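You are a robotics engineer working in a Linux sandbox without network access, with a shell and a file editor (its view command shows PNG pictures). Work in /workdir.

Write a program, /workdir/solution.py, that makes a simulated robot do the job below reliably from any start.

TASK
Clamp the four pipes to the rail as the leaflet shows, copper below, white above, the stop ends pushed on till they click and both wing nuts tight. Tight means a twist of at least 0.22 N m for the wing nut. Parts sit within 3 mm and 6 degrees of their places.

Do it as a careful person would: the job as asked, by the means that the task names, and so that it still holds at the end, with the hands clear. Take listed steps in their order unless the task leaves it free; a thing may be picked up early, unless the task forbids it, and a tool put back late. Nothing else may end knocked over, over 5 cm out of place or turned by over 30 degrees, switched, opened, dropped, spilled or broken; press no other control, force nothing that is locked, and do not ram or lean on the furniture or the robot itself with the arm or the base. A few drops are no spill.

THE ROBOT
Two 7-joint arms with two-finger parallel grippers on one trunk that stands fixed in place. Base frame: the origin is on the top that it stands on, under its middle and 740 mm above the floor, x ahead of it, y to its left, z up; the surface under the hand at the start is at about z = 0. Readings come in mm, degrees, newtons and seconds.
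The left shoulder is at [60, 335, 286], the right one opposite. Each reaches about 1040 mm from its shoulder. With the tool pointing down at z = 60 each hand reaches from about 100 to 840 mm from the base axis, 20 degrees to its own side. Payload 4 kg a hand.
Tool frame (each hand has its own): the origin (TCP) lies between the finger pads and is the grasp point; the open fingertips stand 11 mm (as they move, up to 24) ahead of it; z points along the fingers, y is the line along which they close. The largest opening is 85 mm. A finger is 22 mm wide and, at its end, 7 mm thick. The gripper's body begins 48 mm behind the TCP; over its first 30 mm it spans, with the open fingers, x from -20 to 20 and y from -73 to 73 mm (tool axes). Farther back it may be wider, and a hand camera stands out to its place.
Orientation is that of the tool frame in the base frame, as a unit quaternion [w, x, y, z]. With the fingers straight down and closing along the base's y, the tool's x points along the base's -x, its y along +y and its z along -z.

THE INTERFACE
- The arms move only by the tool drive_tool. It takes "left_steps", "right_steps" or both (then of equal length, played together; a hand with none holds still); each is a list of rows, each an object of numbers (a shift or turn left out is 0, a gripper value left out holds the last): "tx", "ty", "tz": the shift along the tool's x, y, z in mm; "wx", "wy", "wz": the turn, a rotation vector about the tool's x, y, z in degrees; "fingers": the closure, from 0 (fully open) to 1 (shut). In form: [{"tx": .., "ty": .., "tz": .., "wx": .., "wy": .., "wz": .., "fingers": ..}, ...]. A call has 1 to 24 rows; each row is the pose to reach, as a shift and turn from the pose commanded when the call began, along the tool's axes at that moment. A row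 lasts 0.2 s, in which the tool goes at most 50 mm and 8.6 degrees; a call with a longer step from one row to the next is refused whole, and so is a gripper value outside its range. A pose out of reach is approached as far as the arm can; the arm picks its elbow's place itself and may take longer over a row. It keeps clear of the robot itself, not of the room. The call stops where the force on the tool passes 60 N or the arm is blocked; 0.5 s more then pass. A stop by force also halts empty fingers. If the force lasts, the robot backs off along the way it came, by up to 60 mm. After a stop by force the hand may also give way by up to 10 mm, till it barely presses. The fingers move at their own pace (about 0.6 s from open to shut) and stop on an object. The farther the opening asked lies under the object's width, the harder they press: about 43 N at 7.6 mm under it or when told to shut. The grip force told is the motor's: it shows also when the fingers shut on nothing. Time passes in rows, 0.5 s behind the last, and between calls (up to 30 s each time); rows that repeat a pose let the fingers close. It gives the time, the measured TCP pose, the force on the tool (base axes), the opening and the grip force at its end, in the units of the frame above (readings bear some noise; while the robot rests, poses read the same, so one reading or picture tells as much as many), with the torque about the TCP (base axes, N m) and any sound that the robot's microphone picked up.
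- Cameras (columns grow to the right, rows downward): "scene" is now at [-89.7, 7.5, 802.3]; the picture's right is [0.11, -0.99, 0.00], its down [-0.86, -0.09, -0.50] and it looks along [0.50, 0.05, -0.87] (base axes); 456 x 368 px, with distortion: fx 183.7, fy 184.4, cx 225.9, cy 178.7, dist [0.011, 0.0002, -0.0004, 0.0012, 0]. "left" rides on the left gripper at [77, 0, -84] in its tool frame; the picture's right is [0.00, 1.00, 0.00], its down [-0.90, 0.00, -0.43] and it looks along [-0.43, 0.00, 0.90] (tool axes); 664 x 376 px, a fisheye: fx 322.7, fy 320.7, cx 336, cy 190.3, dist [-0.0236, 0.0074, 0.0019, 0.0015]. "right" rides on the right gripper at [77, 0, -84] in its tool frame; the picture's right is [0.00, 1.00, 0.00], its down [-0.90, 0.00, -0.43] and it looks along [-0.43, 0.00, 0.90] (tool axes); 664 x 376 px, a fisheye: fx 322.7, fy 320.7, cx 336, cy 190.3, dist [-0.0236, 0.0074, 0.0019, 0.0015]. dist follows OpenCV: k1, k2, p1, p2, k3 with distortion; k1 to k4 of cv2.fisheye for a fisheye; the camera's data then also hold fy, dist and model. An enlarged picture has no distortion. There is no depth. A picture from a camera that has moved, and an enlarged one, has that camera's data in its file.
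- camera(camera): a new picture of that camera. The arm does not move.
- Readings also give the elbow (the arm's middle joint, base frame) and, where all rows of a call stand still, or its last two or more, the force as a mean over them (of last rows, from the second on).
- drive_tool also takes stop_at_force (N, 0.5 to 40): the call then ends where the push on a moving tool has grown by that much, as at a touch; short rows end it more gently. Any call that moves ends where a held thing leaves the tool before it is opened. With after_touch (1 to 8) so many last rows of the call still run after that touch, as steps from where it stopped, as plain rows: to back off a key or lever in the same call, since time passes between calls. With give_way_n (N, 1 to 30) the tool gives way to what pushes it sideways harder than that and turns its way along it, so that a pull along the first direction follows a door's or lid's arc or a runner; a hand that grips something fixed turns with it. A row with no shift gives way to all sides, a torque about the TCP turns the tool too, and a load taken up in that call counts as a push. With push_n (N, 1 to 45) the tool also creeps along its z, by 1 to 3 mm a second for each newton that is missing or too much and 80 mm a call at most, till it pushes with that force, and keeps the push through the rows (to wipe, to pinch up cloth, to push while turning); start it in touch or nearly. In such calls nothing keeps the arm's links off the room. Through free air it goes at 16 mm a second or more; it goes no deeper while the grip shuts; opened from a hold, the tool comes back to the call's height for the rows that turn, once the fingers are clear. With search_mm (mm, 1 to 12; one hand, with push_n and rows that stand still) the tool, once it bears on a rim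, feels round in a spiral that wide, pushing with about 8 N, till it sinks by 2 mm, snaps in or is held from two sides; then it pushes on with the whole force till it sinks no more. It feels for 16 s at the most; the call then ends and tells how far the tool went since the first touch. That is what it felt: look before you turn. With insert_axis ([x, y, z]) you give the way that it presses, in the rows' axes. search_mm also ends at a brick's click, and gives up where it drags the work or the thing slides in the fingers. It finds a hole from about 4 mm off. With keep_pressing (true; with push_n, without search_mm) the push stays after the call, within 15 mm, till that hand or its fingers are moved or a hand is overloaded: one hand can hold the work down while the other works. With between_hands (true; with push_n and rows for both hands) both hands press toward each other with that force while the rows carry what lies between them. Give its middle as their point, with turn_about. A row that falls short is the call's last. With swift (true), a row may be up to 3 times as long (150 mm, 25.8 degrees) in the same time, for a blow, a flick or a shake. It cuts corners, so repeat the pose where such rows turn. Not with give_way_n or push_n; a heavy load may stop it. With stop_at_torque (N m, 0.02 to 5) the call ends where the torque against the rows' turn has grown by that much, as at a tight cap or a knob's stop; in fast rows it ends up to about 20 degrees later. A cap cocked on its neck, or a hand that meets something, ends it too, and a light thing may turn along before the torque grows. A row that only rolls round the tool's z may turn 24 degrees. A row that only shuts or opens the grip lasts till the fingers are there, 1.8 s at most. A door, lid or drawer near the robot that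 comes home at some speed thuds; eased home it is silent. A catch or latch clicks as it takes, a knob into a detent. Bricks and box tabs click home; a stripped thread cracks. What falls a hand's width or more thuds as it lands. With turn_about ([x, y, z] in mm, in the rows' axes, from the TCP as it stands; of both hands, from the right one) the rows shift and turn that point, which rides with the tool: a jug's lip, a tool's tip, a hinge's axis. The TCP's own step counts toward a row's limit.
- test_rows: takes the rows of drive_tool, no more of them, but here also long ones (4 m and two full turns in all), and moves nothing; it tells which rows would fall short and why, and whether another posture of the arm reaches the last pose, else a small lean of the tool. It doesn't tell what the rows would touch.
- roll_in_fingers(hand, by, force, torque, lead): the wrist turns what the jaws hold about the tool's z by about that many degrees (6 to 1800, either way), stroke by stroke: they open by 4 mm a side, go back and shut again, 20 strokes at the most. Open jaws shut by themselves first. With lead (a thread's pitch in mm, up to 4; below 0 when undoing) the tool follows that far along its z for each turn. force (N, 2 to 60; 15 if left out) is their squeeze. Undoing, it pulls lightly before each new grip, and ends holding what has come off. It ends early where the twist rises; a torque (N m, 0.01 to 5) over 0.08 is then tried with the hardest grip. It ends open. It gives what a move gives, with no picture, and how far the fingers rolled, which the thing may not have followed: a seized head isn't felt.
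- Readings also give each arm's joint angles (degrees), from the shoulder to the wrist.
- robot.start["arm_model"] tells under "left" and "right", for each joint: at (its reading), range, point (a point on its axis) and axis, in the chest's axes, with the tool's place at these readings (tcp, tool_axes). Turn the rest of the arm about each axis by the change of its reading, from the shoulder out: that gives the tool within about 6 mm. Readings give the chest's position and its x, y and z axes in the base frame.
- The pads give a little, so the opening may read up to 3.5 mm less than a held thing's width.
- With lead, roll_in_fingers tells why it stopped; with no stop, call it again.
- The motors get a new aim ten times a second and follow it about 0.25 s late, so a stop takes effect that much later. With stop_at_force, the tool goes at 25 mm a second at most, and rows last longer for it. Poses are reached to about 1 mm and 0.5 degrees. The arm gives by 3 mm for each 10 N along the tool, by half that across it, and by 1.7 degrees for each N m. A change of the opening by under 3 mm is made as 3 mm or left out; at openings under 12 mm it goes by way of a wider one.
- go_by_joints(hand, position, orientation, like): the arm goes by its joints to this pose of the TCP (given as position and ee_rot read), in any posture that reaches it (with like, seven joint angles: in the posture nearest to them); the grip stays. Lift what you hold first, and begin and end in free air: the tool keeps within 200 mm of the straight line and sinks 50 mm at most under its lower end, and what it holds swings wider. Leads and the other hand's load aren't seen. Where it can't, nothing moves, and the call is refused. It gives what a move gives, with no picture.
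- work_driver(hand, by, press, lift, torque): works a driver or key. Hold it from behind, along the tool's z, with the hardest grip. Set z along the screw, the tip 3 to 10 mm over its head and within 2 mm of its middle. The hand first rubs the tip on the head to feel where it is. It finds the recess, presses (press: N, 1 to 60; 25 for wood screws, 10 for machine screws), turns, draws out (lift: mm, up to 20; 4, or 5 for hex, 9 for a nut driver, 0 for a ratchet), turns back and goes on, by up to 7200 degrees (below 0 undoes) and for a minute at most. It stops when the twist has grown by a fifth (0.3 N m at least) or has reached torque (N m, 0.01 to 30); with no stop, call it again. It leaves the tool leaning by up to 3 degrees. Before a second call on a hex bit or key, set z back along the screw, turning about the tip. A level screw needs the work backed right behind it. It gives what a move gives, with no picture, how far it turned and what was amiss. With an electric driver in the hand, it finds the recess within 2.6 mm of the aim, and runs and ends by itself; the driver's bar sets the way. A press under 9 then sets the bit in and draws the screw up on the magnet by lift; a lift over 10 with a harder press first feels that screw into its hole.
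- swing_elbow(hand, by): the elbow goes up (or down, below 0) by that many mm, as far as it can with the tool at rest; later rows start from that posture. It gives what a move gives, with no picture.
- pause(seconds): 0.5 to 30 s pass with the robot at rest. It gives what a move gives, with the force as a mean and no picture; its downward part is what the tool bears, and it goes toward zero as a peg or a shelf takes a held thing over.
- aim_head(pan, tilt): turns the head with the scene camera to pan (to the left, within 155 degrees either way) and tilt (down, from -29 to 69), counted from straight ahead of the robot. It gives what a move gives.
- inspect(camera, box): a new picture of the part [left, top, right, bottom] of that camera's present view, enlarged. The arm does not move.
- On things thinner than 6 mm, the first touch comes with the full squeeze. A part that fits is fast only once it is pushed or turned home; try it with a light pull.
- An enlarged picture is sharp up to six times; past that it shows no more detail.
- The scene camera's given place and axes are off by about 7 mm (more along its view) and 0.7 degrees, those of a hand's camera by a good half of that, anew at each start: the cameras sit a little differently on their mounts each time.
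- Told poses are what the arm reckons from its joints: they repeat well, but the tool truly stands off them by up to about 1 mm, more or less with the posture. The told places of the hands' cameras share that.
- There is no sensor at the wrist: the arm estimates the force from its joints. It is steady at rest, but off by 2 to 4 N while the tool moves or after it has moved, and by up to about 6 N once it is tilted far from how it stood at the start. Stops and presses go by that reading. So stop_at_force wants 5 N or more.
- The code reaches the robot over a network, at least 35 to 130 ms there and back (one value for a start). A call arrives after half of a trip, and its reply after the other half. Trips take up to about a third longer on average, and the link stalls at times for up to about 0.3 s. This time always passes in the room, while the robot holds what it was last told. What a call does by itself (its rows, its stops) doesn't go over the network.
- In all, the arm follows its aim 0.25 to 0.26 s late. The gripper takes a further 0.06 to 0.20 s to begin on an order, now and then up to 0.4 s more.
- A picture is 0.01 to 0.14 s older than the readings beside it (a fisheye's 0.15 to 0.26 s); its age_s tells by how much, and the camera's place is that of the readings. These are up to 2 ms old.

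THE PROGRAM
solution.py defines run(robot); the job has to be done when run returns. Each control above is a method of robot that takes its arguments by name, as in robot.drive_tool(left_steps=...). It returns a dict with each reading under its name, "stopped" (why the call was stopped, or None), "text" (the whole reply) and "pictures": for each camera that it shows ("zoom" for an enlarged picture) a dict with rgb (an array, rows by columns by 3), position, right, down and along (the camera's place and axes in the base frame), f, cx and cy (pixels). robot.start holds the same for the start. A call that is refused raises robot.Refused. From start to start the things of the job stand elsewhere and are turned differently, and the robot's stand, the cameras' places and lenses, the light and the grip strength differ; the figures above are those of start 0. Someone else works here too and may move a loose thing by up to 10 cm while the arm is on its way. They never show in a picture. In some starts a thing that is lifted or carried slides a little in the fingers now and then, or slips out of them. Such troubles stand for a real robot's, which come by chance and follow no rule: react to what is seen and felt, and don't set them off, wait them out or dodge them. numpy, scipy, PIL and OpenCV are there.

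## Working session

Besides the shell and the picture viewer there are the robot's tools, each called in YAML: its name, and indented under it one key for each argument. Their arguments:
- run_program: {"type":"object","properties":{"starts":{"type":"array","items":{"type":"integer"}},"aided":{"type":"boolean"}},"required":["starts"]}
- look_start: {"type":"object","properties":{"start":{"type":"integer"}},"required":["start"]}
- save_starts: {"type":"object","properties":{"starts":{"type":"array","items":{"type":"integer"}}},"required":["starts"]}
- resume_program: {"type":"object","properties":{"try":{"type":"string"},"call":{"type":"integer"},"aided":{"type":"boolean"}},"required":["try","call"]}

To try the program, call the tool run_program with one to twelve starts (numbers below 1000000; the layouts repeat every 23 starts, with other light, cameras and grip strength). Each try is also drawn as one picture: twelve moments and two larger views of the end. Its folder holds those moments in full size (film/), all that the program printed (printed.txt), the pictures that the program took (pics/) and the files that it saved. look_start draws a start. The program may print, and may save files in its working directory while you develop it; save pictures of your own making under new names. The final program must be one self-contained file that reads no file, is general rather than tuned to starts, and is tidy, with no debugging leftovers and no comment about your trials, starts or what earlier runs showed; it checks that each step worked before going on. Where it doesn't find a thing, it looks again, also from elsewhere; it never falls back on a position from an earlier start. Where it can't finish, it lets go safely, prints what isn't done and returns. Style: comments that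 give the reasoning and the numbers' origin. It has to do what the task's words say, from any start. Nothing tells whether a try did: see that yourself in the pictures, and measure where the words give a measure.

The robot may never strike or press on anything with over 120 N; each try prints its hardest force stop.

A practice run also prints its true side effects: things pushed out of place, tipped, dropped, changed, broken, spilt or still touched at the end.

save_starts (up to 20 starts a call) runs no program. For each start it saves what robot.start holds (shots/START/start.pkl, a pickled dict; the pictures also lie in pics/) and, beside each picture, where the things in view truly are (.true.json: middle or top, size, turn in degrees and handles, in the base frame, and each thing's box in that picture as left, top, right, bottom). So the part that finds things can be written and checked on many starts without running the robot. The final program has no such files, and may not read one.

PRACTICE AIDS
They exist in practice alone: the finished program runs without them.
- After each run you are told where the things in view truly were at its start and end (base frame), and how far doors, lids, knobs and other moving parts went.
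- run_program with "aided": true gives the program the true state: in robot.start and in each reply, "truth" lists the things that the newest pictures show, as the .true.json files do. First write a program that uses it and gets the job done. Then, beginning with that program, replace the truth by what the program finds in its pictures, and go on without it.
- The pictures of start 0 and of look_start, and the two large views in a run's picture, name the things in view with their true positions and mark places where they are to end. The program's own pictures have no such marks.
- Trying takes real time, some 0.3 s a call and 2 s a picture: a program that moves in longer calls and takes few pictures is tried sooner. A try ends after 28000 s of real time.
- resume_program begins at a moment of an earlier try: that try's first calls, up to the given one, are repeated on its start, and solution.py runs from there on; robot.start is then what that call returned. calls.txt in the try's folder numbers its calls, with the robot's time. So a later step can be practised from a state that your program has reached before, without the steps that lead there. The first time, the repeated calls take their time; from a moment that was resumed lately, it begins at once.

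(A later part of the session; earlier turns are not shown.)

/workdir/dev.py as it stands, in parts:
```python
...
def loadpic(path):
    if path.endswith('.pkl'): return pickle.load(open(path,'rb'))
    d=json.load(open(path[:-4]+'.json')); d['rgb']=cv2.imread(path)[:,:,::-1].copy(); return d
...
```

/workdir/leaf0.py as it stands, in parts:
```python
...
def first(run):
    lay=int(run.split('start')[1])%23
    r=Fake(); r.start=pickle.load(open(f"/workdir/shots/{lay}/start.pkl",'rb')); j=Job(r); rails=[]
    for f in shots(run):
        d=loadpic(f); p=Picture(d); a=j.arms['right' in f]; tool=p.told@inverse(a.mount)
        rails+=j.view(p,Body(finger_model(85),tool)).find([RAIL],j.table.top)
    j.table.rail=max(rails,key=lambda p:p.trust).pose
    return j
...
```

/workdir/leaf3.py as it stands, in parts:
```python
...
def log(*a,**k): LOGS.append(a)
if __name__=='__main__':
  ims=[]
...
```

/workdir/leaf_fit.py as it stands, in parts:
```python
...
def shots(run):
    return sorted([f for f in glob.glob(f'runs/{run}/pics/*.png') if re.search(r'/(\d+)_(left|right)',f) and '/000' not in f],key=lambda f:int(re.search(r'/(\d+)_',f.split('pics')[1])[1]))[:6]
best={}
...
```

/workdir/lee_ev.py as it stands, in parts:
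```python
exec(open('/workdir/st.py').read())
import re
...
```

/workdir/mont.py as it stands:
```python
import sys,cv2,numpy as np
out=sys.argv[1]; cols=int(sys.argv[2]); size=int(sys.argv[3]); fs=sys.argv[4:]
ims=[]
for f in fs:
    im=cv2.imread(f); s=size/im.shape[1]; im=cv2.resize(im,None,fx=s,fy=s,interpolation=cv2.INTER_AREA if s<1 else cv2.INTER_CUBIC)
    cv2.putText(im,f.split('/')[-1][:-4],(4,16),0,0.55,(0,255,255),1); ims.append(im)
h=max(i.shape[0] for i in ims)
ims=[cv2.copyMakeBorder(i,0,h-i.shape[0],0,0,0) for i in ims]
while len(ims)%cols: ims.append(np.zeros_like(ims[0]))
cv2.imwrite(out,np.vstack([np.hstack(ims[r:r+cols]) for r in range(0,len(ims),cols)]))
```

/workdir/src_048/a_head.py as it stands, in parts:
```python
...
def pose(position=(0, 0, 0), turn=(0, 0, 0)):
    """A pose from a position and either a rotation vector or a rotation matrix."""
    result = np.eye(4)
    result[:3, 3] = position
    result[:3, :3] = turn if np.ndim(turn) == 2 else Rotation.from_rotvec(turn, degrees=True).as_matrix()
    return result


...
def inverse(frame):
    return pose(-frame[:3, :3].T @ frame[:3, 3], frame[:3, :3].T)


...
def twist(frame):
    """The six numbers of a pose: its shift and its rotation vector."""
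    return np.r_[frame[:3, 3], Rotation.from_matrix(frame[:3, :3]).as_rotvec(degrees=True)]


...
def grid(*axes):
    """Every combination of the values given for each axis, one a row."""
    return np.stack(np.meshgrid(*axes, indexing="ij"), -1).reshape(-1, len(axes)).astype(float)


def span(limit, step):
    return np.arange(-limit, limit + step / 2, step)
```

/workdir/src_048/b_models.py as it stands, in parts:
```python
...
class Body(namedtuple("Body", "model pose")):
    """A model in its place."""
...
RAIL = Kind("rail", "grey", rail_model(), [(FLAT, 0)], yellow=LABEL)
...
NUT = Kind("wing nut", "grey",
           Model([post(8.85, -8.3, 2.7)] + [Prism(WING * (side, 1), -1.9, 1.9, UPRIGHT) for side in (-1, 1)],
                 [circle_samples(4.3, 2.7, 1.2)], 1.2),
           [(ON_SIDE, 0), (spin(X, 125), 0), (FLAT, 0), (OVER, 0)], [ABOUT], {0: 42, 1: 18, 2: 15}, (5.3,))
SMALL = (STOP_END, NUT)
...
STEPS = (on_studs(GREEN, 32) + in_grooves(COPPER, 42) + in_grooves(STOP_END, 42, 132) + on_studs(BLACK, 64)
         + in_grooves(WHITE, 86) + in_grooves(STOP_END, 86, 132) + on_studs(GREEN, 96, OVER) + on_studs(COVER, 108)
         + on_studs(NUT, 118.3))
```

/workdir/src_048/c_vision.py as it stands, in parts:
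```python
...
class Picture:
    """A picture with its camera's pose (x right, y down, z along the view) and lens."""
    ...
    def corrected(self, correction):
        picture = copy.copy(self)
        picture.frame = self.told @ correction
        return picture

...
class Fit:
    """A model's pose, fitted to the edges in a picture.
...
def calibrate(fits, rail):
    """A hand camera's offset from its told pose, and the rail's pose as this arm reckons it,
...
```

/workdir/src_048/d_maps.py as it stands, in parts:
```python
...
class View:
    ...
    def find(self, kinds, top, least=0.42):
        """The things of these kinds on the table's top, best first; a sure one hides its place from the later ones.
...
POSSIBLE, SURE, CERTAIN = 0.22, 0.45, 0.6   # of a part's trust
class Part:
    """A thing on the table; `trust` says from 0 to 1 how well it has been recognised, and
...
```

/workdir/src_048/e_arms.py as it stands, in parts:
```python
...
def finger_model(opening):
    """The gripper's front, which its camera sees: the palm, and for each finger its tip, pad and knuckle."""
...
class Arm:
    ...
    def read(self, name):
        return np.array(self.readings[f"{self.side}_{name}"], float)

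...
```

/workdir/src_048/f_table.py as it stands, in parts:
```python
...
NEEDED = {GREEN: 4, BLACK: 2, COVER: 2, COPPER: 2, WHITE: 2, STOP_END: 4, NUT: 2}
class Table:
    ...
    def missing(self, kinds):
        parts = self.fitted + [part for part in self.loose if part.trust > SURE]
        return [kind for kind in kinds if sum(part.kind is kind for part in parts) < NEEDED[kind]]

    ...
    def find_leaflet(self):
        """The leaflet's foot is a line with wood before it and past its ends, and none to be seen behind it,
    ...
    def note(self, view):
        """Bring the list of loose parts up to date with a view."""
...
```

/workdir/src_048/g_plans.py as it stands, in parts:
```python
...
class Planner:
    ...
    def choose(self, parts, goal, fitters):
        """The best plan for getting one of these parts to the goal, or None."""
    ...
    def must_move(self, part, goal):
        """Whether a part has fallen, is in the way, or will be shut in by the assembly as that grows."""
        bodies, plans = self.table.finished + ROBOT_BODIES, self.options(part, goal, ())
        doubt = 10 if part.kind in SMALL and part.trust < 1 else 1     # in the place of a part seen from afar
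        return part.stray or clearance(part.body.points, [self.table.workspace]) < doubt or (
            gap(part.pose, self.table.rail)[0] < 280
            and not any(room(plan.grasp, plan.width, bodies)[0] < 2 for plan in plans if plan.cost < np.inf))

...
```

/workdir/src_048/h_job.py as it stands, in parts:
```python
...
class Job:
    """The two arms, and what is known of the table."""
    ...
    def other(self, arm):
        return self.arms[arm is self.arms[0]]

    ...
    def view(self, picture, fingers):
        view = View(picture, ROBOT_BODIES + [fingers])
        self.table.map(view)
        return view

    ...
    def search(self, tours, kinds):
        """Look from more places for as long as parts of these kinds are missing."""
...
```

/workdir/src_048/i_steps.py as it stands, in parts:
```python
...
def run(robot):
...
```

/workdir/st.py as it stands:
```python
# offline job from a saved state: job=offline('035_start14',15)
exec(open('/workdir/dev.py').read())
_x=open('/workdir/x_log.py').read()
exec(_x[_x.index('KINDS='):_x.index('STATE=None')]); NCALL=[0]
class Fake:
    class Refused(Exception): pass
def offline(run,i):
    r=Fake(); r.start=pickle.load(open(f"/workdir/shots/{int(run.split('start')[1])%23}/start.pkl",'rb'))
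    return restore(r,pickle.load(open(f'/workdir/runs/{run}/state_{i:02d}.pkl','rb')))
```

```bash
cd /workdir && cat > replay.py <<'E'
# replay the survey of a run offline from its pictures: python replay.py run
exec(open('/workdir/st.py').read())
import re
def pics(run):
    return sorted([f for f in glob.glob(f'runs/{run}/pics/*.png') if '/000' not in f],key=lambda f:int(re.search(r'(\d+)_',f.split('pics/')[1])[1]))
def replay(run,verbose=True):
    lay=int(run.split('start')[1])%23
    r=Fake(); r.start=pickle.load(open(f"/workdir/shots/{lay}/start.pkl",'rb')); j=Job(r); rails=[]; P=pics(run); shots=[]
    while 'zoom' not in P[0]:
        f=P.pop(0); p=Picture(loadpic(f)); a=j.arms['right' in f]; fin=Body(finger_model(85),p.told@inverse(a.mount))
        shots.append((a,p,fin,f)); rails+=j.view(p,fin).find([RAIL],j.table.top)
    T=j.table; T.rail=max(rails,key=lambda p:p.trust).pose
    last=shots[-1][0]
    for a in (last,j.other(last)):
        fits=[]
        for _ in range(4):
            p=Picture(loadpic(P.pop(0)))
            fits.append(Fit(p,RAIL.model,T.rail,T.rail,[9,9,7,1,1,2],[],grid(span(18,1.5),span(18,1.5),span(9,4.5),[0],[0],span(1.5,.75))))
        a.correction,a.rail=calibrate([f for f in fits if f.support>.55],T.rail); T.rail=a.rail
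    T.bare[:]=False
    views=[(j.view(p.corrected(a.correction),fin),f) for a,p,fin,f in shots]; T.find_leaflet()
    def show(f):
        if verbose: print(os.path.basename(f),[(p.kind.name[:5],*p.pose[:2,3].round().astype(int).tolist(),round(float(p.trust),2)) for p in T.loose if p.kind in SMALL or p.trust<SURE],'missing',[k.name for k in T.missing(NEEDED)])
    for v,f in views: T.note(v); show(f)
    while 'zoom' not in P[0]:
        f=P.pop(0); a=j.arms['right' in f]; p=Picture(loadpic(f),a.correction); fin=Body(finger_model(85),p.told@inverse(a.mount))
        T.note(j.view(p,fin)); show(f)
    return j
if __name__=='__main__':
    j=replay(sys.argv[1]); print(twist(j.table.rail))
    for p in j.table.loose: print(p.kind.name,p.pose[:3,3].round(),round(p.trust,2),p.pose[2,:3])
E
time python replay.py 049_start182; python - <<'E'
import json
d=json.load(open('/workdir/shots/21/pics/000_scene.true.json'))
for t in (d if isinstance(d,list) else d.get('things',d)): print(t)
E
```

```text
007_left.png [('white', 707, -308, 0.44), ('stop ', 540, 1, 0.82), ('stop ', 365, 83, 0.81), ('wing ', 301, 13, 0.54), ('wing ', 216, 66, 0.41), ('wing ', 408, 48, 0.52)] missing ['green clamp half', 'black clamp', 'white pipe', 'stop end']
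010_left.png [('white', 707, -308, 0.44), ('stop ', 540, 1, 0.82), ('stop ', 365, 83, 0.81), ('wing ', 301, 13, 0.54), ('stop ', 232, -181, 0.91), ('stop ', 340, -162, 0.86), ('wing ', 408, 48, 0.74), ('stop ', 228, 60, 0.47)] missing ['black clamp', 'white pipe']
014_left.png [('white', 707, -308, 0.44), ('stop ', 540, 1, 0.82), ('stop ', 365, 83, 0.81), ('wing ', 301, 13, 0.54), ('stop ', 232, -181, 0.91), ('stop ', 340, -162, 0.86), ('wing ', 408, 48, 0.74), ('wing ', 70, 478, 0.3)] missing ['white pipe']
020_right.png [('white', 707, -308, 0.44), ('stop ', 540, 1, 0.82), ('stop ', 365, 83, 0.81), ('wing ', 301, 13, 0.54), ('stop ', 232, -181, 0.91), ('stop ', 340, -162, 0.86), ('wing ', 408, 48, 0.74), ('wing ', 70, 478, 0.3), ('cover', 726, -384, 0.39), ('stop ', 652, -446, 0.36), ('stop ', 679, -204, 0.23)] missing ['white pipe']
023_right.png [('white', 707, -308, 0.44), ('stop ', 540, 1, 0.82), ('stop ', 365, 83, 0.81), ('stop ', 232, -181, 0.91), ('stop ', 340, -162, 0.86), ('wing ', 408, 48, 0.74), ('wing ', 70, 478, 0.3), ('cover', 726, -384, 0.39), ('stop ', 652, -446, 0.36), ('stop ', 679, -204, 0.23), ('wing ', 304, 11, 0.54)] missing ['white pipe']
027_right.png [('white', 707, -308, 0.44), ('stop ', 540, 1, 0.82), ('stop ', 365, 83, 0.81), ('stop ', 232, -181, 0.91), ('stop ', 340, -162, 0.86), ('wing ', 408, 48, 0.74), ('wing ', 70, 478, 0.3), ('cover', 726, -384, 0.39), ('stop ', 652, -446, 0.36), ('stop ', 679, -204, 0.23), ('wing ', 304, 11, 0.54)] missing ['white pipe']
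067_left.png [('white', 707, -308, 0.44), ('stop ', 540, 1, 0.82), ('stop ', 365, 83, 0.81), ('stop ', 232, -181, 0.91), ('stop ', 340, -162, 0.86), ('wing ', 408, 48, 0.74), ('wing ', 70, 478, 0.3), ('cover', 726, -384, 0.39), ('stop ', 652, -446, 0.36), ('stop ', 679, -204, 0.23), ('wing ', 304, 11, 0.54)] missing ['white pipe']
071_left.png [('white', 707, -308, 0.44), ('stop ', 540, 1, 0.82), ('stop ', 365, 83, 0.81), ('stop ', 232, -181, 0.91), ('stop ', 340, -162, 0.86), ('wing ', 408, 48, 0.74), ('wing ', 70, 478, 0.3), ('cover', 726, -384, 0.39), ('stop ', 652, -446, 0.36), ('stop ', 679, -204, 0.23), ('wing ', 304, 11, 0.54)] missing ['white pipe']
075_left.png [('white', 707, -308, 0.44), ('stop ', 540, 1, 0.82), ('stop ', 365, 83, 0.81), ('stop ', 232, -181, 0.91), ('stop ', 340, -162, 0.86), ('wing ', 408, 48, 0.74), ('wing ', 70, 478, 0.3), ('cover', 726, -384, 0.39), ('stop ', 652, -446, 0.36), ('stop ', 679, -204, 0.23), ('wing ', 304, 11, 0.54)] missing ['white pipe']
078_left.png [('white', 707, -308, 0.44), ('stop ', 540, 1, 0.82), ('stop ', 365, 83, 0.81), ('stop ', 232, -181, 0.91), ('stop ', 340, -162, 0.86), ('wing ', 408, 48, 0.74), ('wing ', 70, 478, 0.3), ('cover', 726, -384, 0.39), ('stop ', 652, -446, 0.36), ('stop ', 679, -204, 0.23), ('wing ', 306, 0, 0.6)] missing ['white pipe']
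082_left.png [('white', 707, -308, 0.44), ('stop ', 540, 1, 0.82), ('stop ', 365, 83, 0.81), ('stop ', 232, -181, 0.91), ('stop ', 340, -162, 0.86), ('wing ', 408, 48, 0.74), ('wing ', 70, 478, 0.3), ('cover', 726, -384, 0.39), ('stop ', 652, -446, 0.36), ('stop ', 679, -204, 0.23), ('wing ', 306, 0, 0.6)] missing ['white pipe']
088_right.png [('white', 707, -308, 0.44), ('stop ', 540, 1, 0.82), ('stop ', 365, 83, 0.81), ('stop ', 232, -181, 0.91), ('stop ', 340, -162, 0.86), ('wing ', 408, 48, 0.74), ('wing ', 70, 478, 0.3), ('cover', 726, -384, 0.39), ('stop ', 652, -446, 0.36), ('stop ', 679, -204, 0.23), ('wing ', 306, 0, 0.6)] missing ['white pipe']
091_right.png [('white', 707, -308, 0.44), ('stop ', 540, 1, 0.82), ('stop ', 365, 83, 0.81), ('stop ', 232, -181, 0.91), ('stop ', 340, -162, 0.86), ('wing ', 408, 48, 0.74), ('wing ', 70, 478, 0.3), ('cover', 726, -384, 0.39), ('stop ', 652, -446, 0.36), ('stop ', 679, -204, 0.23), ('wing ', 306, 0, 0.6)] missing ['white pipe']
094_right.png [('white', 707, -308, 0.44), ('stop ', 540, 1, 0.82), ('stop ', 365, 83, 0.81), ('stop ', 232, -181, 0.91), ('stop ', 340, -162, 0.86), ('wing ', 408, 48, 0.74), ('wing ', 70, 478, 0.3), ('cover', 726, -384, 0.39), ('stop ', 652, -446, 0.36), ('stop ', 679, -204, 0.23), ('wing ', 306, 0, 0.6)] missing ['white pipe']
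099_right.png [('stop ', 540, 1, 0.82), ('stop ', 365, 83, 0.81), ('stop ', 232, -181, 0.91), ('stop ', 340, -162, 0.86), ('wing ', 408, 48, 0.74), ('wing ', 70, 478, 0.3), ('wing ', 306, 0, 0.6), ('stop ', 680, -199, 0.27)] missing []
[417.57 -78.27  -0.44   0.     0.   135.03]
copper pipe [ 621. -224.   25.] 0.73 [0. 0. 1.]
green clamp half [588. -89.  10.] 0.75 [ 0. -0.  1.]
green clamp half [225. 315.  10.] 0.67 [-0.  0.  1.]
cover [266. 168.  16.] 0.8 [ 0. -0.  1.]
black clamp [443. 116.  22.] 0.88 [ 0. -0.  1.]
cover [248. 233.  16.] 0.75 [ 0. -0.  1.]
cover [ 691. -355.    2.] 0.53 [0. 0. 1.]
stop end [540.   1.  14.] 0.82 [ 1. -0.  0.]
stop end [365.  83.  14.] 0.81 [ 1. -0.  0.]
green clamp half [ 72. 171.  10.] 0.69 [-0.  0. -1.]
green clamp half [135.  71.  10.] 0.89 [ 0. -0. -1.]
stop end [ 232. -181.   14.] 0.91 [ 1. -0. -0.]
stop end [ 340. -162.   14.] 0.86 [ 1. -0. -0.]
wing nut [408.  48.   9.] 0.74 [-0.05  1.    0.  ]
black clamp [214.  42.  22.] 0.94 [-0. -0.  1.]
wing nut [ 70. 478.  13.] 0.3 [ 0.  0. -1.]
copper pipe [ 661. -267.   25.] 0.84 [0. 0. 1.]
wing nut [306.  -0.   9.] 0.6 [-0.    0.82 -0.57]
white pipe [ 703. -311.   25.] 0.84 [-0.  0.  1.]
white pipe [ 745. -354.   25.] 0.56 [-0.  0.  1.]
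stop end [ 680. -199.   15.] 0.27 [ 0. -0.  1.]
{'name': 'green clamp half', 'centre': [587.0, -90.0, 10.0], 'size': [30.0, 94.0, 20.0], 'yaw': -143.0, 'tilt': 0, 'foot_top_z': [0.0, 20.0], 'box': [236, 139, 253, 152]}
{'name': 'black middle clamp', 'centre': [442.0, 116.0, 22.0], 'size': [30.0, 94.0, 44.0], 'yaw': 35.0, 'tilt': 0, 'foot_top_z': [0.0, 44.0], 'box': [196, 156, 215, 173]}
{'name': 'green clamp half', 'centre': [134.0, 70.0, 10.0], 'size': [30.0, 94.0, 20.0], 'yaw': 122.0, 'tilt': 180, 'foot_top_z': [0.0, 20.0], 'box': [203, 213, 219, 235]}
{'name': 'clamp cover plate', 'centre': [264.0, 167.0, 16.0], 'size': [30.0, 90.0, 4.0], 'yaw': 106.0, 'tilt': 0, 'foot_top_z': [14.0, 18.0], 'box': [188, 187, 197, 206]}
{'name': 'green clamp half', 'centre': [223.0, 315.0, 10.0], 'size': [30.0, 94.0, 20.0], 'yaw': -47.0, 'tilt': 0, 'foot_top_z': [0.0, 20.0], 'box': [152, 194, 169, 214]}
{'name': 'black middle clamp', 'centre': [214.0, 43.0, 22.0], 'size': [30.0, 94.0, 44.0], 'yaw': 139.0, 'tilt': 0, 'foot_top_z': [0.0, 44.0], 'box': [208, 196, 228, 216]}
{'name': 'green clamp half', 'centre': [71.0, 171.0, 10.0], 'size': [30.0, 94.0, 20.0], 'yaw': 134.0, 'tilt': 180, 'foot_top_z': [0.0, 20.0], 'box': [177, 227, 197, 250]}
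{'name': 'clamp cover plate', 'centre': [245.0, 233.0, 16.0], 'size': [30.0, 90.0, 4.0], 'yaw': 106.0, 'tilt': 0, 'foot_top_z': [14.0, 18.0], 'box': [174, 190, 183, 209]}
{'name': 'copper pipe length', 'centre': [619.0, -226.0, 25.0], 'size': [27.0, 27.0, 280.0], 'yaw': 135.0, 'tilt': 90, 'foot_top_z': [10.0, 40.0], 'box': [249, 124, 290, 154]}
{'name': 'copper pipe length', 'centre': [661.0, -268.0, 25.0], 'size': [27.0, 27.0, 280.0], 'yaw': 135.0, 'tilt': 90, 'foot_top_z': [10.0, 40.0], 'box': [255, 119, 296, 149]}
{'name': 'white pipe length', 'centre': [704.0, -311.0, 25.0], 'size': [27.0, 27.0, 280.0], 'yaw': 135.0, 'tilt': 90, 'foot_top_z': [10.0, 40.0], 'box': [262, 114, 303, 143]}
{'name': 'white pipe length', 'centre': [746.0, -354.0, 25.0], 'size': [27.0, 27.0, 280.0], 'yaw': 135.0, 'tilt': 90, 'foot_top_z': [10.0, 40.0], 'box': [268, 110, 308, 137]}
{'name': 'wing nut', 'centre': [406.0, 44.0, 9.0], 'size': [42.0, 18.0, 22.0], 'yaw': -19.0, 'tilt': 90, 'foot_top_z': [0.0, 18.0], 'box': [217, 168, 223, 175]}
{'name': 'wing nut', 'centre': [301.0, 10.0, 9.0], 'size': [42.0, 18.0, 22.0], 'yaw': -95.0, 'tilt': 90, 'foot_top_z': [0.0, 18.0], 'box': [221, 187, 230, 193]}
{'name': 'pipe stop end', 'centre': [539.0, 0.0, 14.0], 'size': [30.0, 30.0, 28.0], 'yaw': -70.0, 'tilt': 0, 'foot_top_z': [0.0, 28.0], 'box': [226, 148, 231, 154]}
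{'name': 'pipe stop end', 'centre': [364.0, 82.0, 14.0], 'size': [30.0, 30.0, 28.0], 'yaw': 136.0, 'tilt': 0, 'foot_top_z': [0.0, 28.0], 'box': [208, 175, 215, 182]}
real	1m7.673s
user	1m2.036s
sys	0m1.895s
```

```bash
cd /workdir && P=runs/049_start182/pics; python mont.py m.png 4 420 $P/078_left.png $P/145_zoom.png $P/148_zoom.png $P/158_zoom.png $P/166_zoom.png $P/178_zoom.png $P/186_zoom.png $P/196_zoom.png $P/203_zoom.png $P/207_zoom.png $P/216_zoom.png $P/224_zoom.png
```

```text
(no output)
```

View /workdir/m.png

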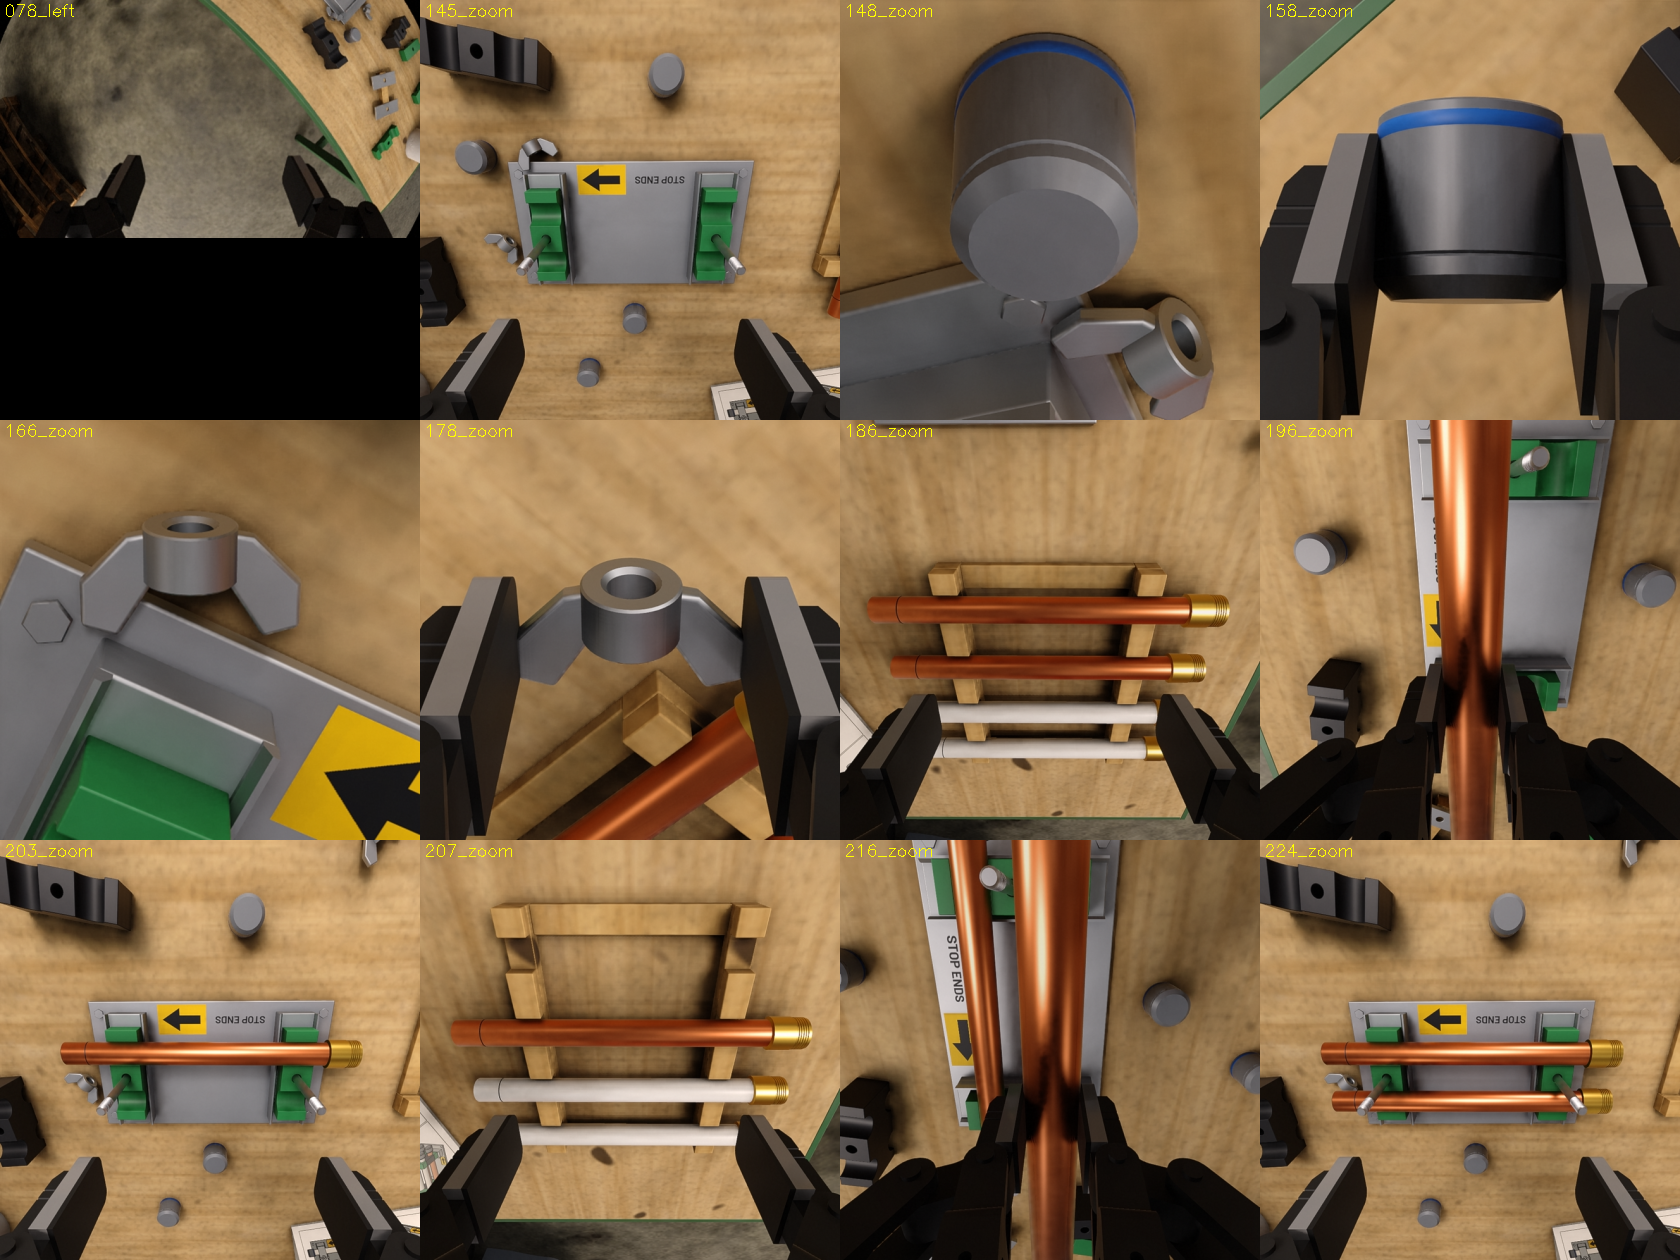

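```bash
cd /workdir && cat > t.py <<'E'
exec(open('/workdir/replay.py').read().split("if __name__")[0])
j=replay('049_start182',False); T=j.table
T.fitted=[Part(k,g) for k,g in STEPS[:2]]
pickle.dump([(p.kind.name,p.pose,p.trust,p.guesses) for p in T.loose],open('/tmp/l182.pkl','wb'))
for p in T.loose:
    goal=next((g for k,g in STEPS[2:] if k is p.kind),None)
    if goal is not None and j.planner.must_move(p,goal):
        pl=j.planner.choose([p],goal,()); print(p.kind.name,p.pose[:3,3].round(),p.trust,pl and (pl.cost,pl.arm.side,pl.width))
for lay in [21]:
  for run in [best[21]]:
    k=offline(run,0)
    for p in k.table.loose:
        if p.kind is NUT: 
            pl=k.planner.choose([p],STEPS[-1][1],()); print(run,p.pose[:3,3].round(),p.trust,pl and (pl.cost,pl.arm.side,pl.width))
E
sed -i '1a exec(open("/workdir/leaf_fit.py").read().split("if __name__")[0])' t.py; python t.py
```

```text
stop end [365.  83.  14.] 0.80665565 (np.float64(7.855220336799343), 'right', 30)
wing nut [408.  48.   9.] 0.7369617 None
wing nut [306.  -0.   9.] 0.59918714 (np.float64(21.858884900521947), 'right', 42)
043_start67 [407.  46.   9.] 0.8002952 (np.float64(27.704356480406826), 'right', 42)
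043_start67 [303.  10.   9.] 0.64058703 (np.float64(24.79441524707388), 'right', 15)
```

```bash
cd /workdir && cat scan.py truthlib.py; cat runs/049_start185/calls.txt | wc -l; ls runs/049_start185/pics | grep png | tr '\n' ' '
```

```text
# offline: best plan cost for each true part in each layout, with the other parts left out
exec(open('/workdir/st.py').read())
import truthlib
NAME={'green clamp half':GREEN,'black middle clamp':BLACK,'clamp cover plate':COVER,'copper pipe length':COPPER,'white pipe length':WHITE,'wing nut':NUT,'pipe stop end':STOP_END}
def parts(i):
    out=[];rail=None
    for t in truthlib.truth(i):
        k=NAME.get(t['name'])
        if k: out.append(Part(k,pose([*t['centre'][:2],0],Z*(t['yaw']+90))@k.rests[0]))
    return out
if __name__=='__main__':
  for i in range(23):
    r=Fake(); r.start=pickle.load(open(f"/workdir/shots/{i}/start.pkl",'rb')); job=Job(r); T=job.table
    T.rail=pose((418,-110,0),Z*135)
    for a in job.arms: a.rail=T.rail; a.aim=tool_pose((400,0,300),0)
    T.assembly=lambda *a,**k:[]
    line=[]
    for p in parts(i):
        goal=[g for k,g in STEPS if k is p.kind][0]
        pl=job.planner.choose([p],goal,job.arms); base=6*turns_needed(p.kind,p.pose,goal)
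        near=min(np.hypot(*(p.pose[:2,3]-(60,330))),np.hypot(*p.pose[:2,3]))<175
        if pl is None or pl.cost-base>5 or near: line.append(f"{p.kind.name[:5]}({p.pose[0,3]:.0f},{p.pose[1,3]:.0f}):"+(f"{pl.arm.side[0]}{pl.cost-base:.0f}" if pl else 'NONE'))
    print(i,' '.join(line))
import json, numpy as np
def truth(i):
    out=[]
    for c in ('scene','right','left'):
        for t in json.load(open(f'/workdir/shots/{i}/pics/000_{c}.true.json'))['things']:
            if not any(t['name']==o['name'] and t['centre']==o['centre'] for o in out): out.append(t)
    return out
1900
000_left.png 000_right.png 000_scene.png 007_left.png 010_left.png 014_left.png 020_right.png 023_right.png 027_right.png 032_zoom.png 036_zoom.png 039_zoom.png 043_zoom.png 051_zoom.png 055_zoom.png 058_zoom.png 063_zoom.png 067_left.png 071_left.png 074_left.png 078_left.png 081_left.png 087_right.png 091_right.png 094_right.png 099_right.png 1004_zoom.png 1007_zoom.png 1012_right.png 1015_right.png 1018_right.png 1023_left.png 1026_left.png 1029_left.png 1032_left.png 1035_left.png 1038_left.png 103_zoom.png 1041_left.png 1044_left.png 1049_right.png 1053_right.png 1058_right.png 1061_right.png 1064_right.png 1068_right.png 1073_right.png 1080_left.png 1085_left.png 1089_zoom.png 1092_zoom.png 1095_zoom.png 1100_zoom.png 1104_zoom.png 1107_zoom.png 1110_left.png 1113_left.png 1116_left.png 1122_right.png 1126_right.png 1129_right.png 1132_right.png 1135_right.png 1138_right.png 113_zoom.png 1141_right.png 1144_right.png 1149_left.png 1152_left.png 1155_left.png 1158_left.png 1161_left.png 1165_left.png 1168_left.png 1176_right.png 1179_right.png 1183_zoom.png 1186_zoom.png 1189_zoom.png 1193_zoom.png 1199_zoom.png 1202_zoom.png 1207_right.png 1210_right.png 1213_right.png 1218_left.png 1221_left.png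 1224_left.png 1227_left.png 1231_left.png 1234_left.png 1237_left.png 123_zoom.png 1240_left.png 1245_right.png 1249_right.png 1253_right.png 1256_right.png 1259_right.png 1263_right.png 1268_right.png 126_zoom.png 1275_left.png 1280_left.png 1284_zoom.png 1287_zoom.png 1291_zoom.png 1296_zoom.png 1299_zoom.png 1302_zoom.png 1305_left.png 1308_left.png 1311_left.png 1317_right.png 1321_right.png 1324_right.png 1327_right.png 1330_right.png 1333_right.png 1336_right.png 1339_right.png 1344_left.png 1347_left.png 1350_left.png 1353_left.png 1356_left.png 1360_left.png 1363_left.png 136_zoom.png 1371_right.png 1374_right.png 1378_zoom.png 1381_zoom.png 1384_zoom.png 1388_zoom.png 1393_zoom.png 1398_zoom.png 1402_right.png 1406_right.png 1409_right.png 1415_left.png 1418_left.png 1421_left.png 1424_left.png 1427_left.png 1430_left.png 1433_left.png 1436_left.png 1443_right.png 1446_right.png 1450_right.png 1453_right.png 1456_right.png 1460_right.png 1465_right.png 146_zoom.png 1472_left.png 1477_left.png 1481_zoom.png 1484_zoom.png 1487_zoom.png 1492_zoom.png 1495_zoom.png 1498_zoom.png 149_zoom.png 1501_left.png 1504_left.png 1508_left.png 1514_right.png 1518_right.png 1521_right.png 1524_right.png 1527_right.png 1530_right.png 1533_right.png 1536_right.png 1541_left.png 1544_left.png 1547_left.png 1550_left.png 1553_left.png 1557_left.png 1560_left.png 1567_right.png 1570_right.png 1574_zoom.png 1577_zoom.png 1580_zoom.png 1584_zoom.png 1590_zoom.png 1594_zoom.png 1599_right.png 1602_right.png 1605_right.png 1610_left.png 1613_left.png 1616_left.png 1619_left.png 161_zoom.png 1622_left.png 1625_left.png 1628_left.png 1631_left.png 1636_right.png 1640_right.png 1644_right.png 1647_right.png 1650_right.png 1654_right.png 1659_right.png 1666_left.png 1671_left.png 1676_zoom.png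 1679_zoom.png 1682_zoom.png 1687_zoom.png 1690_zoom.png 1693_zoom.png 1696_left.png 1699_left.png 1702_left.png 1708_right.png 170_zoom.png 1712_right.png 1715_right.png 1718_right.png 1721_right.png 1724_right.png 1727_right.png 1730_right.png 1735_left.png 1738_left.png 1741_left.png 1744_left.png 1747_left.png 1751_left.png 1754_left.png 1761_right.png 1765_right.png 1769_zoom.png 1772_zoom.png 1775_zoom.png 1779_zoom.png 1785_zoom.png 1788_zoom.png 1793_right.png 1796_right.png 1799_right.png 1804_left.png 1807_left.png 180_zoom.png 1810_left.png 1813_left.png 1816_left.png 1819_left.png 1822_left.png 1825_left.png 1830_right.png 1833_right.png 1836_right.png 1839_right.png 1842_right.png 1846_right.png 1851_right.png 1859_left.png 1864_left.png 1868_zoom.png 1871_zoom.png 1874_zoom.png 1879_zoom.png 1882_zoom.png 1885_zoom.png 1888_left.png 188_zoom.png 1891_left.png 1894_left.png 1900_right.png 1904_right.png 1907_right.png 1910_right.png 1913_right.png 1916_right.png 1919_right.png 191_zoom.png 1922_right.png 1927_left.png 1930_left.png 1933_left.png 1936_left.png 1939_left.png 1943_left.png 1946_left.png 1954_right.png 1957_right.png 1961_zoom.png 1964_zoom.png 1967_zoom.png 202_zoom.png 210_zoom.png 213_zoom.png 224_zoom.png 234_zoom.png 243_zoom.png 250_zoom.png 281_zoom.png 284_zoom.png 294_zoom.png 307_zoom.png 316_zoom.png 322_zoom.png 356_zoom.png 368_zoom.png 373_zoom.png 382_zoom.png 391_zoom.png 395_zoom.png 407_zoom.png 415_zoom.png 420_zoom.png 430_zoom.png 437_zoom.png 440_zoom.png 450_zoom.png 457_zoom.png 465_zoom.png 475_zoom.png 482_zoom.png 492_zoom.png 498_zoom.png 529_zoom.png 540_zoom.png 543_zoom.png 553_zoom.png 562_zoom.png 573_zoom.png 579_zoom.png 607_zoom.png 610_zoom.png 619_zoom.png 627_zoom.png 630_zoom.png 641_zoom.png 649_zoom.png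 652_zoom.png 661_zoom.png 669_zoom.png 672_zoom.png 682_zoom.png 690_zoom.png 696_zoom.png 707_zoom.png 716_zoom.png 732_left.png 735_zoom.png 740_zoom.png 743_zoom.png 746_zoom.png 758_zoom.png 766_zoom.png 786_left.png 789_zoom.png 792_zoom.png 795_zoom.png 798_zoom.png 802_left.png 805_left.png 808_left.png 813_right.png 816_right.png 819_right.png 822_right.png 826_right.png 829_right.png 832_right.png 835_right.png 840_left.png 843_left.png 846_left.png 849_left.png 852_left.png 856_left.png 859_left.png 866_right.png 870_right.png 875_zoom.png 878_zoom.png 881_zoom.png 885_zoom.png 899_zoom.png 906_zoom.png 917_zoom.png 999_zoom.png 
```

```bash
cd /workdir && P=runs/049_start185/pics; python mont.py m.png 5 380 $P/696_zoom.png $P/707_zoom.png $P/716_zoom.png $P/732_left.png $P/735_zoom.png $P/740_zoom.png $P/743_zoom.png $P/746_zoom.png $P/758_zoom.png $P/766_zoom.png $P/786_left.png $P/789_zoom.png $P/792_zoom.png $P/795_zoom.png $P/798_zoom.png; sed -n '660,770p' runs/049_start185/calls.txt | cut -c1-150
```

```text
660 1089.0 s test_rows
661 1092.9 s drive_tool
662 1093.0 s inspect
663 1093.8 s test_rows
664 1095.2 s drive_tool
665 1096.5 s drive_tool
666 1100.1 s drive_tool
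667 1101.3 s drive_tool
668 1102.3 s drive_tool
669 1103.7 s drive_tool
670 1103.9 s test_rows
671 1105.1 s drive_tool
672 1106.3 s drive_tool
673 1107.5 s drive_tool
674 1108.2 s drive_tool
675 1109.2 s drive_tool
676 1109.4 s test_rows
677 1111.1 s drive_tool
678 1111.2 s camera
679 1113.5 s test_rows
680 1116.6 s drive_tool
681 1116.7 s inspect
682 1119.0 s swing_elbow
683 1119.3 s test_rows
684 1124.0 s drive_tool
685 1126.2 s drive_tool
686 1126.3 s inspect
687 1126.5 s test_rows
688 1130.9 s drive_tool
689 1131.0 s inspect
690 1131.3 s test_rows
691 1135.0 s drive_tool
692 1135.1 s inspect
693 1146.4 s test_rows
694 1148.5 s drive_tool
695 1149.8 s drive_tool
696 1153.9 s drive_tool
697 1154.9 s drive_tool
698 1155.9 s drive_tool
699 1157.0 s drive_tool
700 1158.4 s drive_tool
701 1162.8 s test_rows
702 1167.2 s drive_tool
703 1167.3 s inspect
704 1168.8 s drive_tool
705 1172.5 s drive_tool
706 1173.5 s drive_tool
707 1174.8 s drive_tool
708 1175.9 s test_rows
709 1180.8 s drive_tool
710 1182.4 s drive_tool
711 1182.5 s inspect
712 1183.0 s test_rows
713 1184.0 s drive_tool
714 1185.9 s drive_tool
715 1190.0 s drive_tool
716 1190.9 s drive_tool
717 1191.9 s drive_tool
718 1192.9 s drive_tool
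719 1194.2 s drive_tool
720 1196.2 s test_rows
721 1201.0 s drive_tool
722 1202.9 s drive_tool
723 1204.1 s drive_tool
724 1205.2 s drive_tool
725 1206.0 s drive_tool
726 1207.0 s drive_tool
727 1209.0 s swing_elbow
728 1209.2 s test_rows
729 1211.6 s drive_tool
730 1211.7 s camera
731 1212.9 s test_rows
732 1215.7 s drive_tool
733 1215.7 s inspect
734 1216.3 s test_rows
735 1218.1 s drive_tool
736 1218.2 s inspect
737 1218.4 s test_rows
738 1222.2 s drive_tool
739 1222.3 s inspect
740 1222.5 s test_rows
741 1226.5 s drive_tool
742 1226.6 s inspect
743 1233.8 s swing_elbow
744 1234.0 s test_rows
745 1237.2 s drive_tool
746 1237.3 s camera
747 1239.6 s test_rows
748 1241.6 s drive_tool
749 1241.7 s camera
750 1244.6 s test_rows
751 1247.8 s drive_tool
752 1247.9 s camera
753 1249.0 s test_rows
754 1252.0 s drive_tool
755 1252.2 s test_rows
756 1254.8 s drive_tool
757 1254.9 s camera
758 1256.3 s test_rows
759 1258.3 s drive_tool
760 1258.4 s camera
761 1259.5 s test_rows
762 1262.6 s drive_tool
763 1262.7 s camera
764 1265.7 s test_rows
765 1269.5 s drive_tool
766 1269.6 s camera
767 1270.5 s test_rows
768 1272.9 s drive_tool
769 1272.9 s camera
770 1274.3 s test_rows
```

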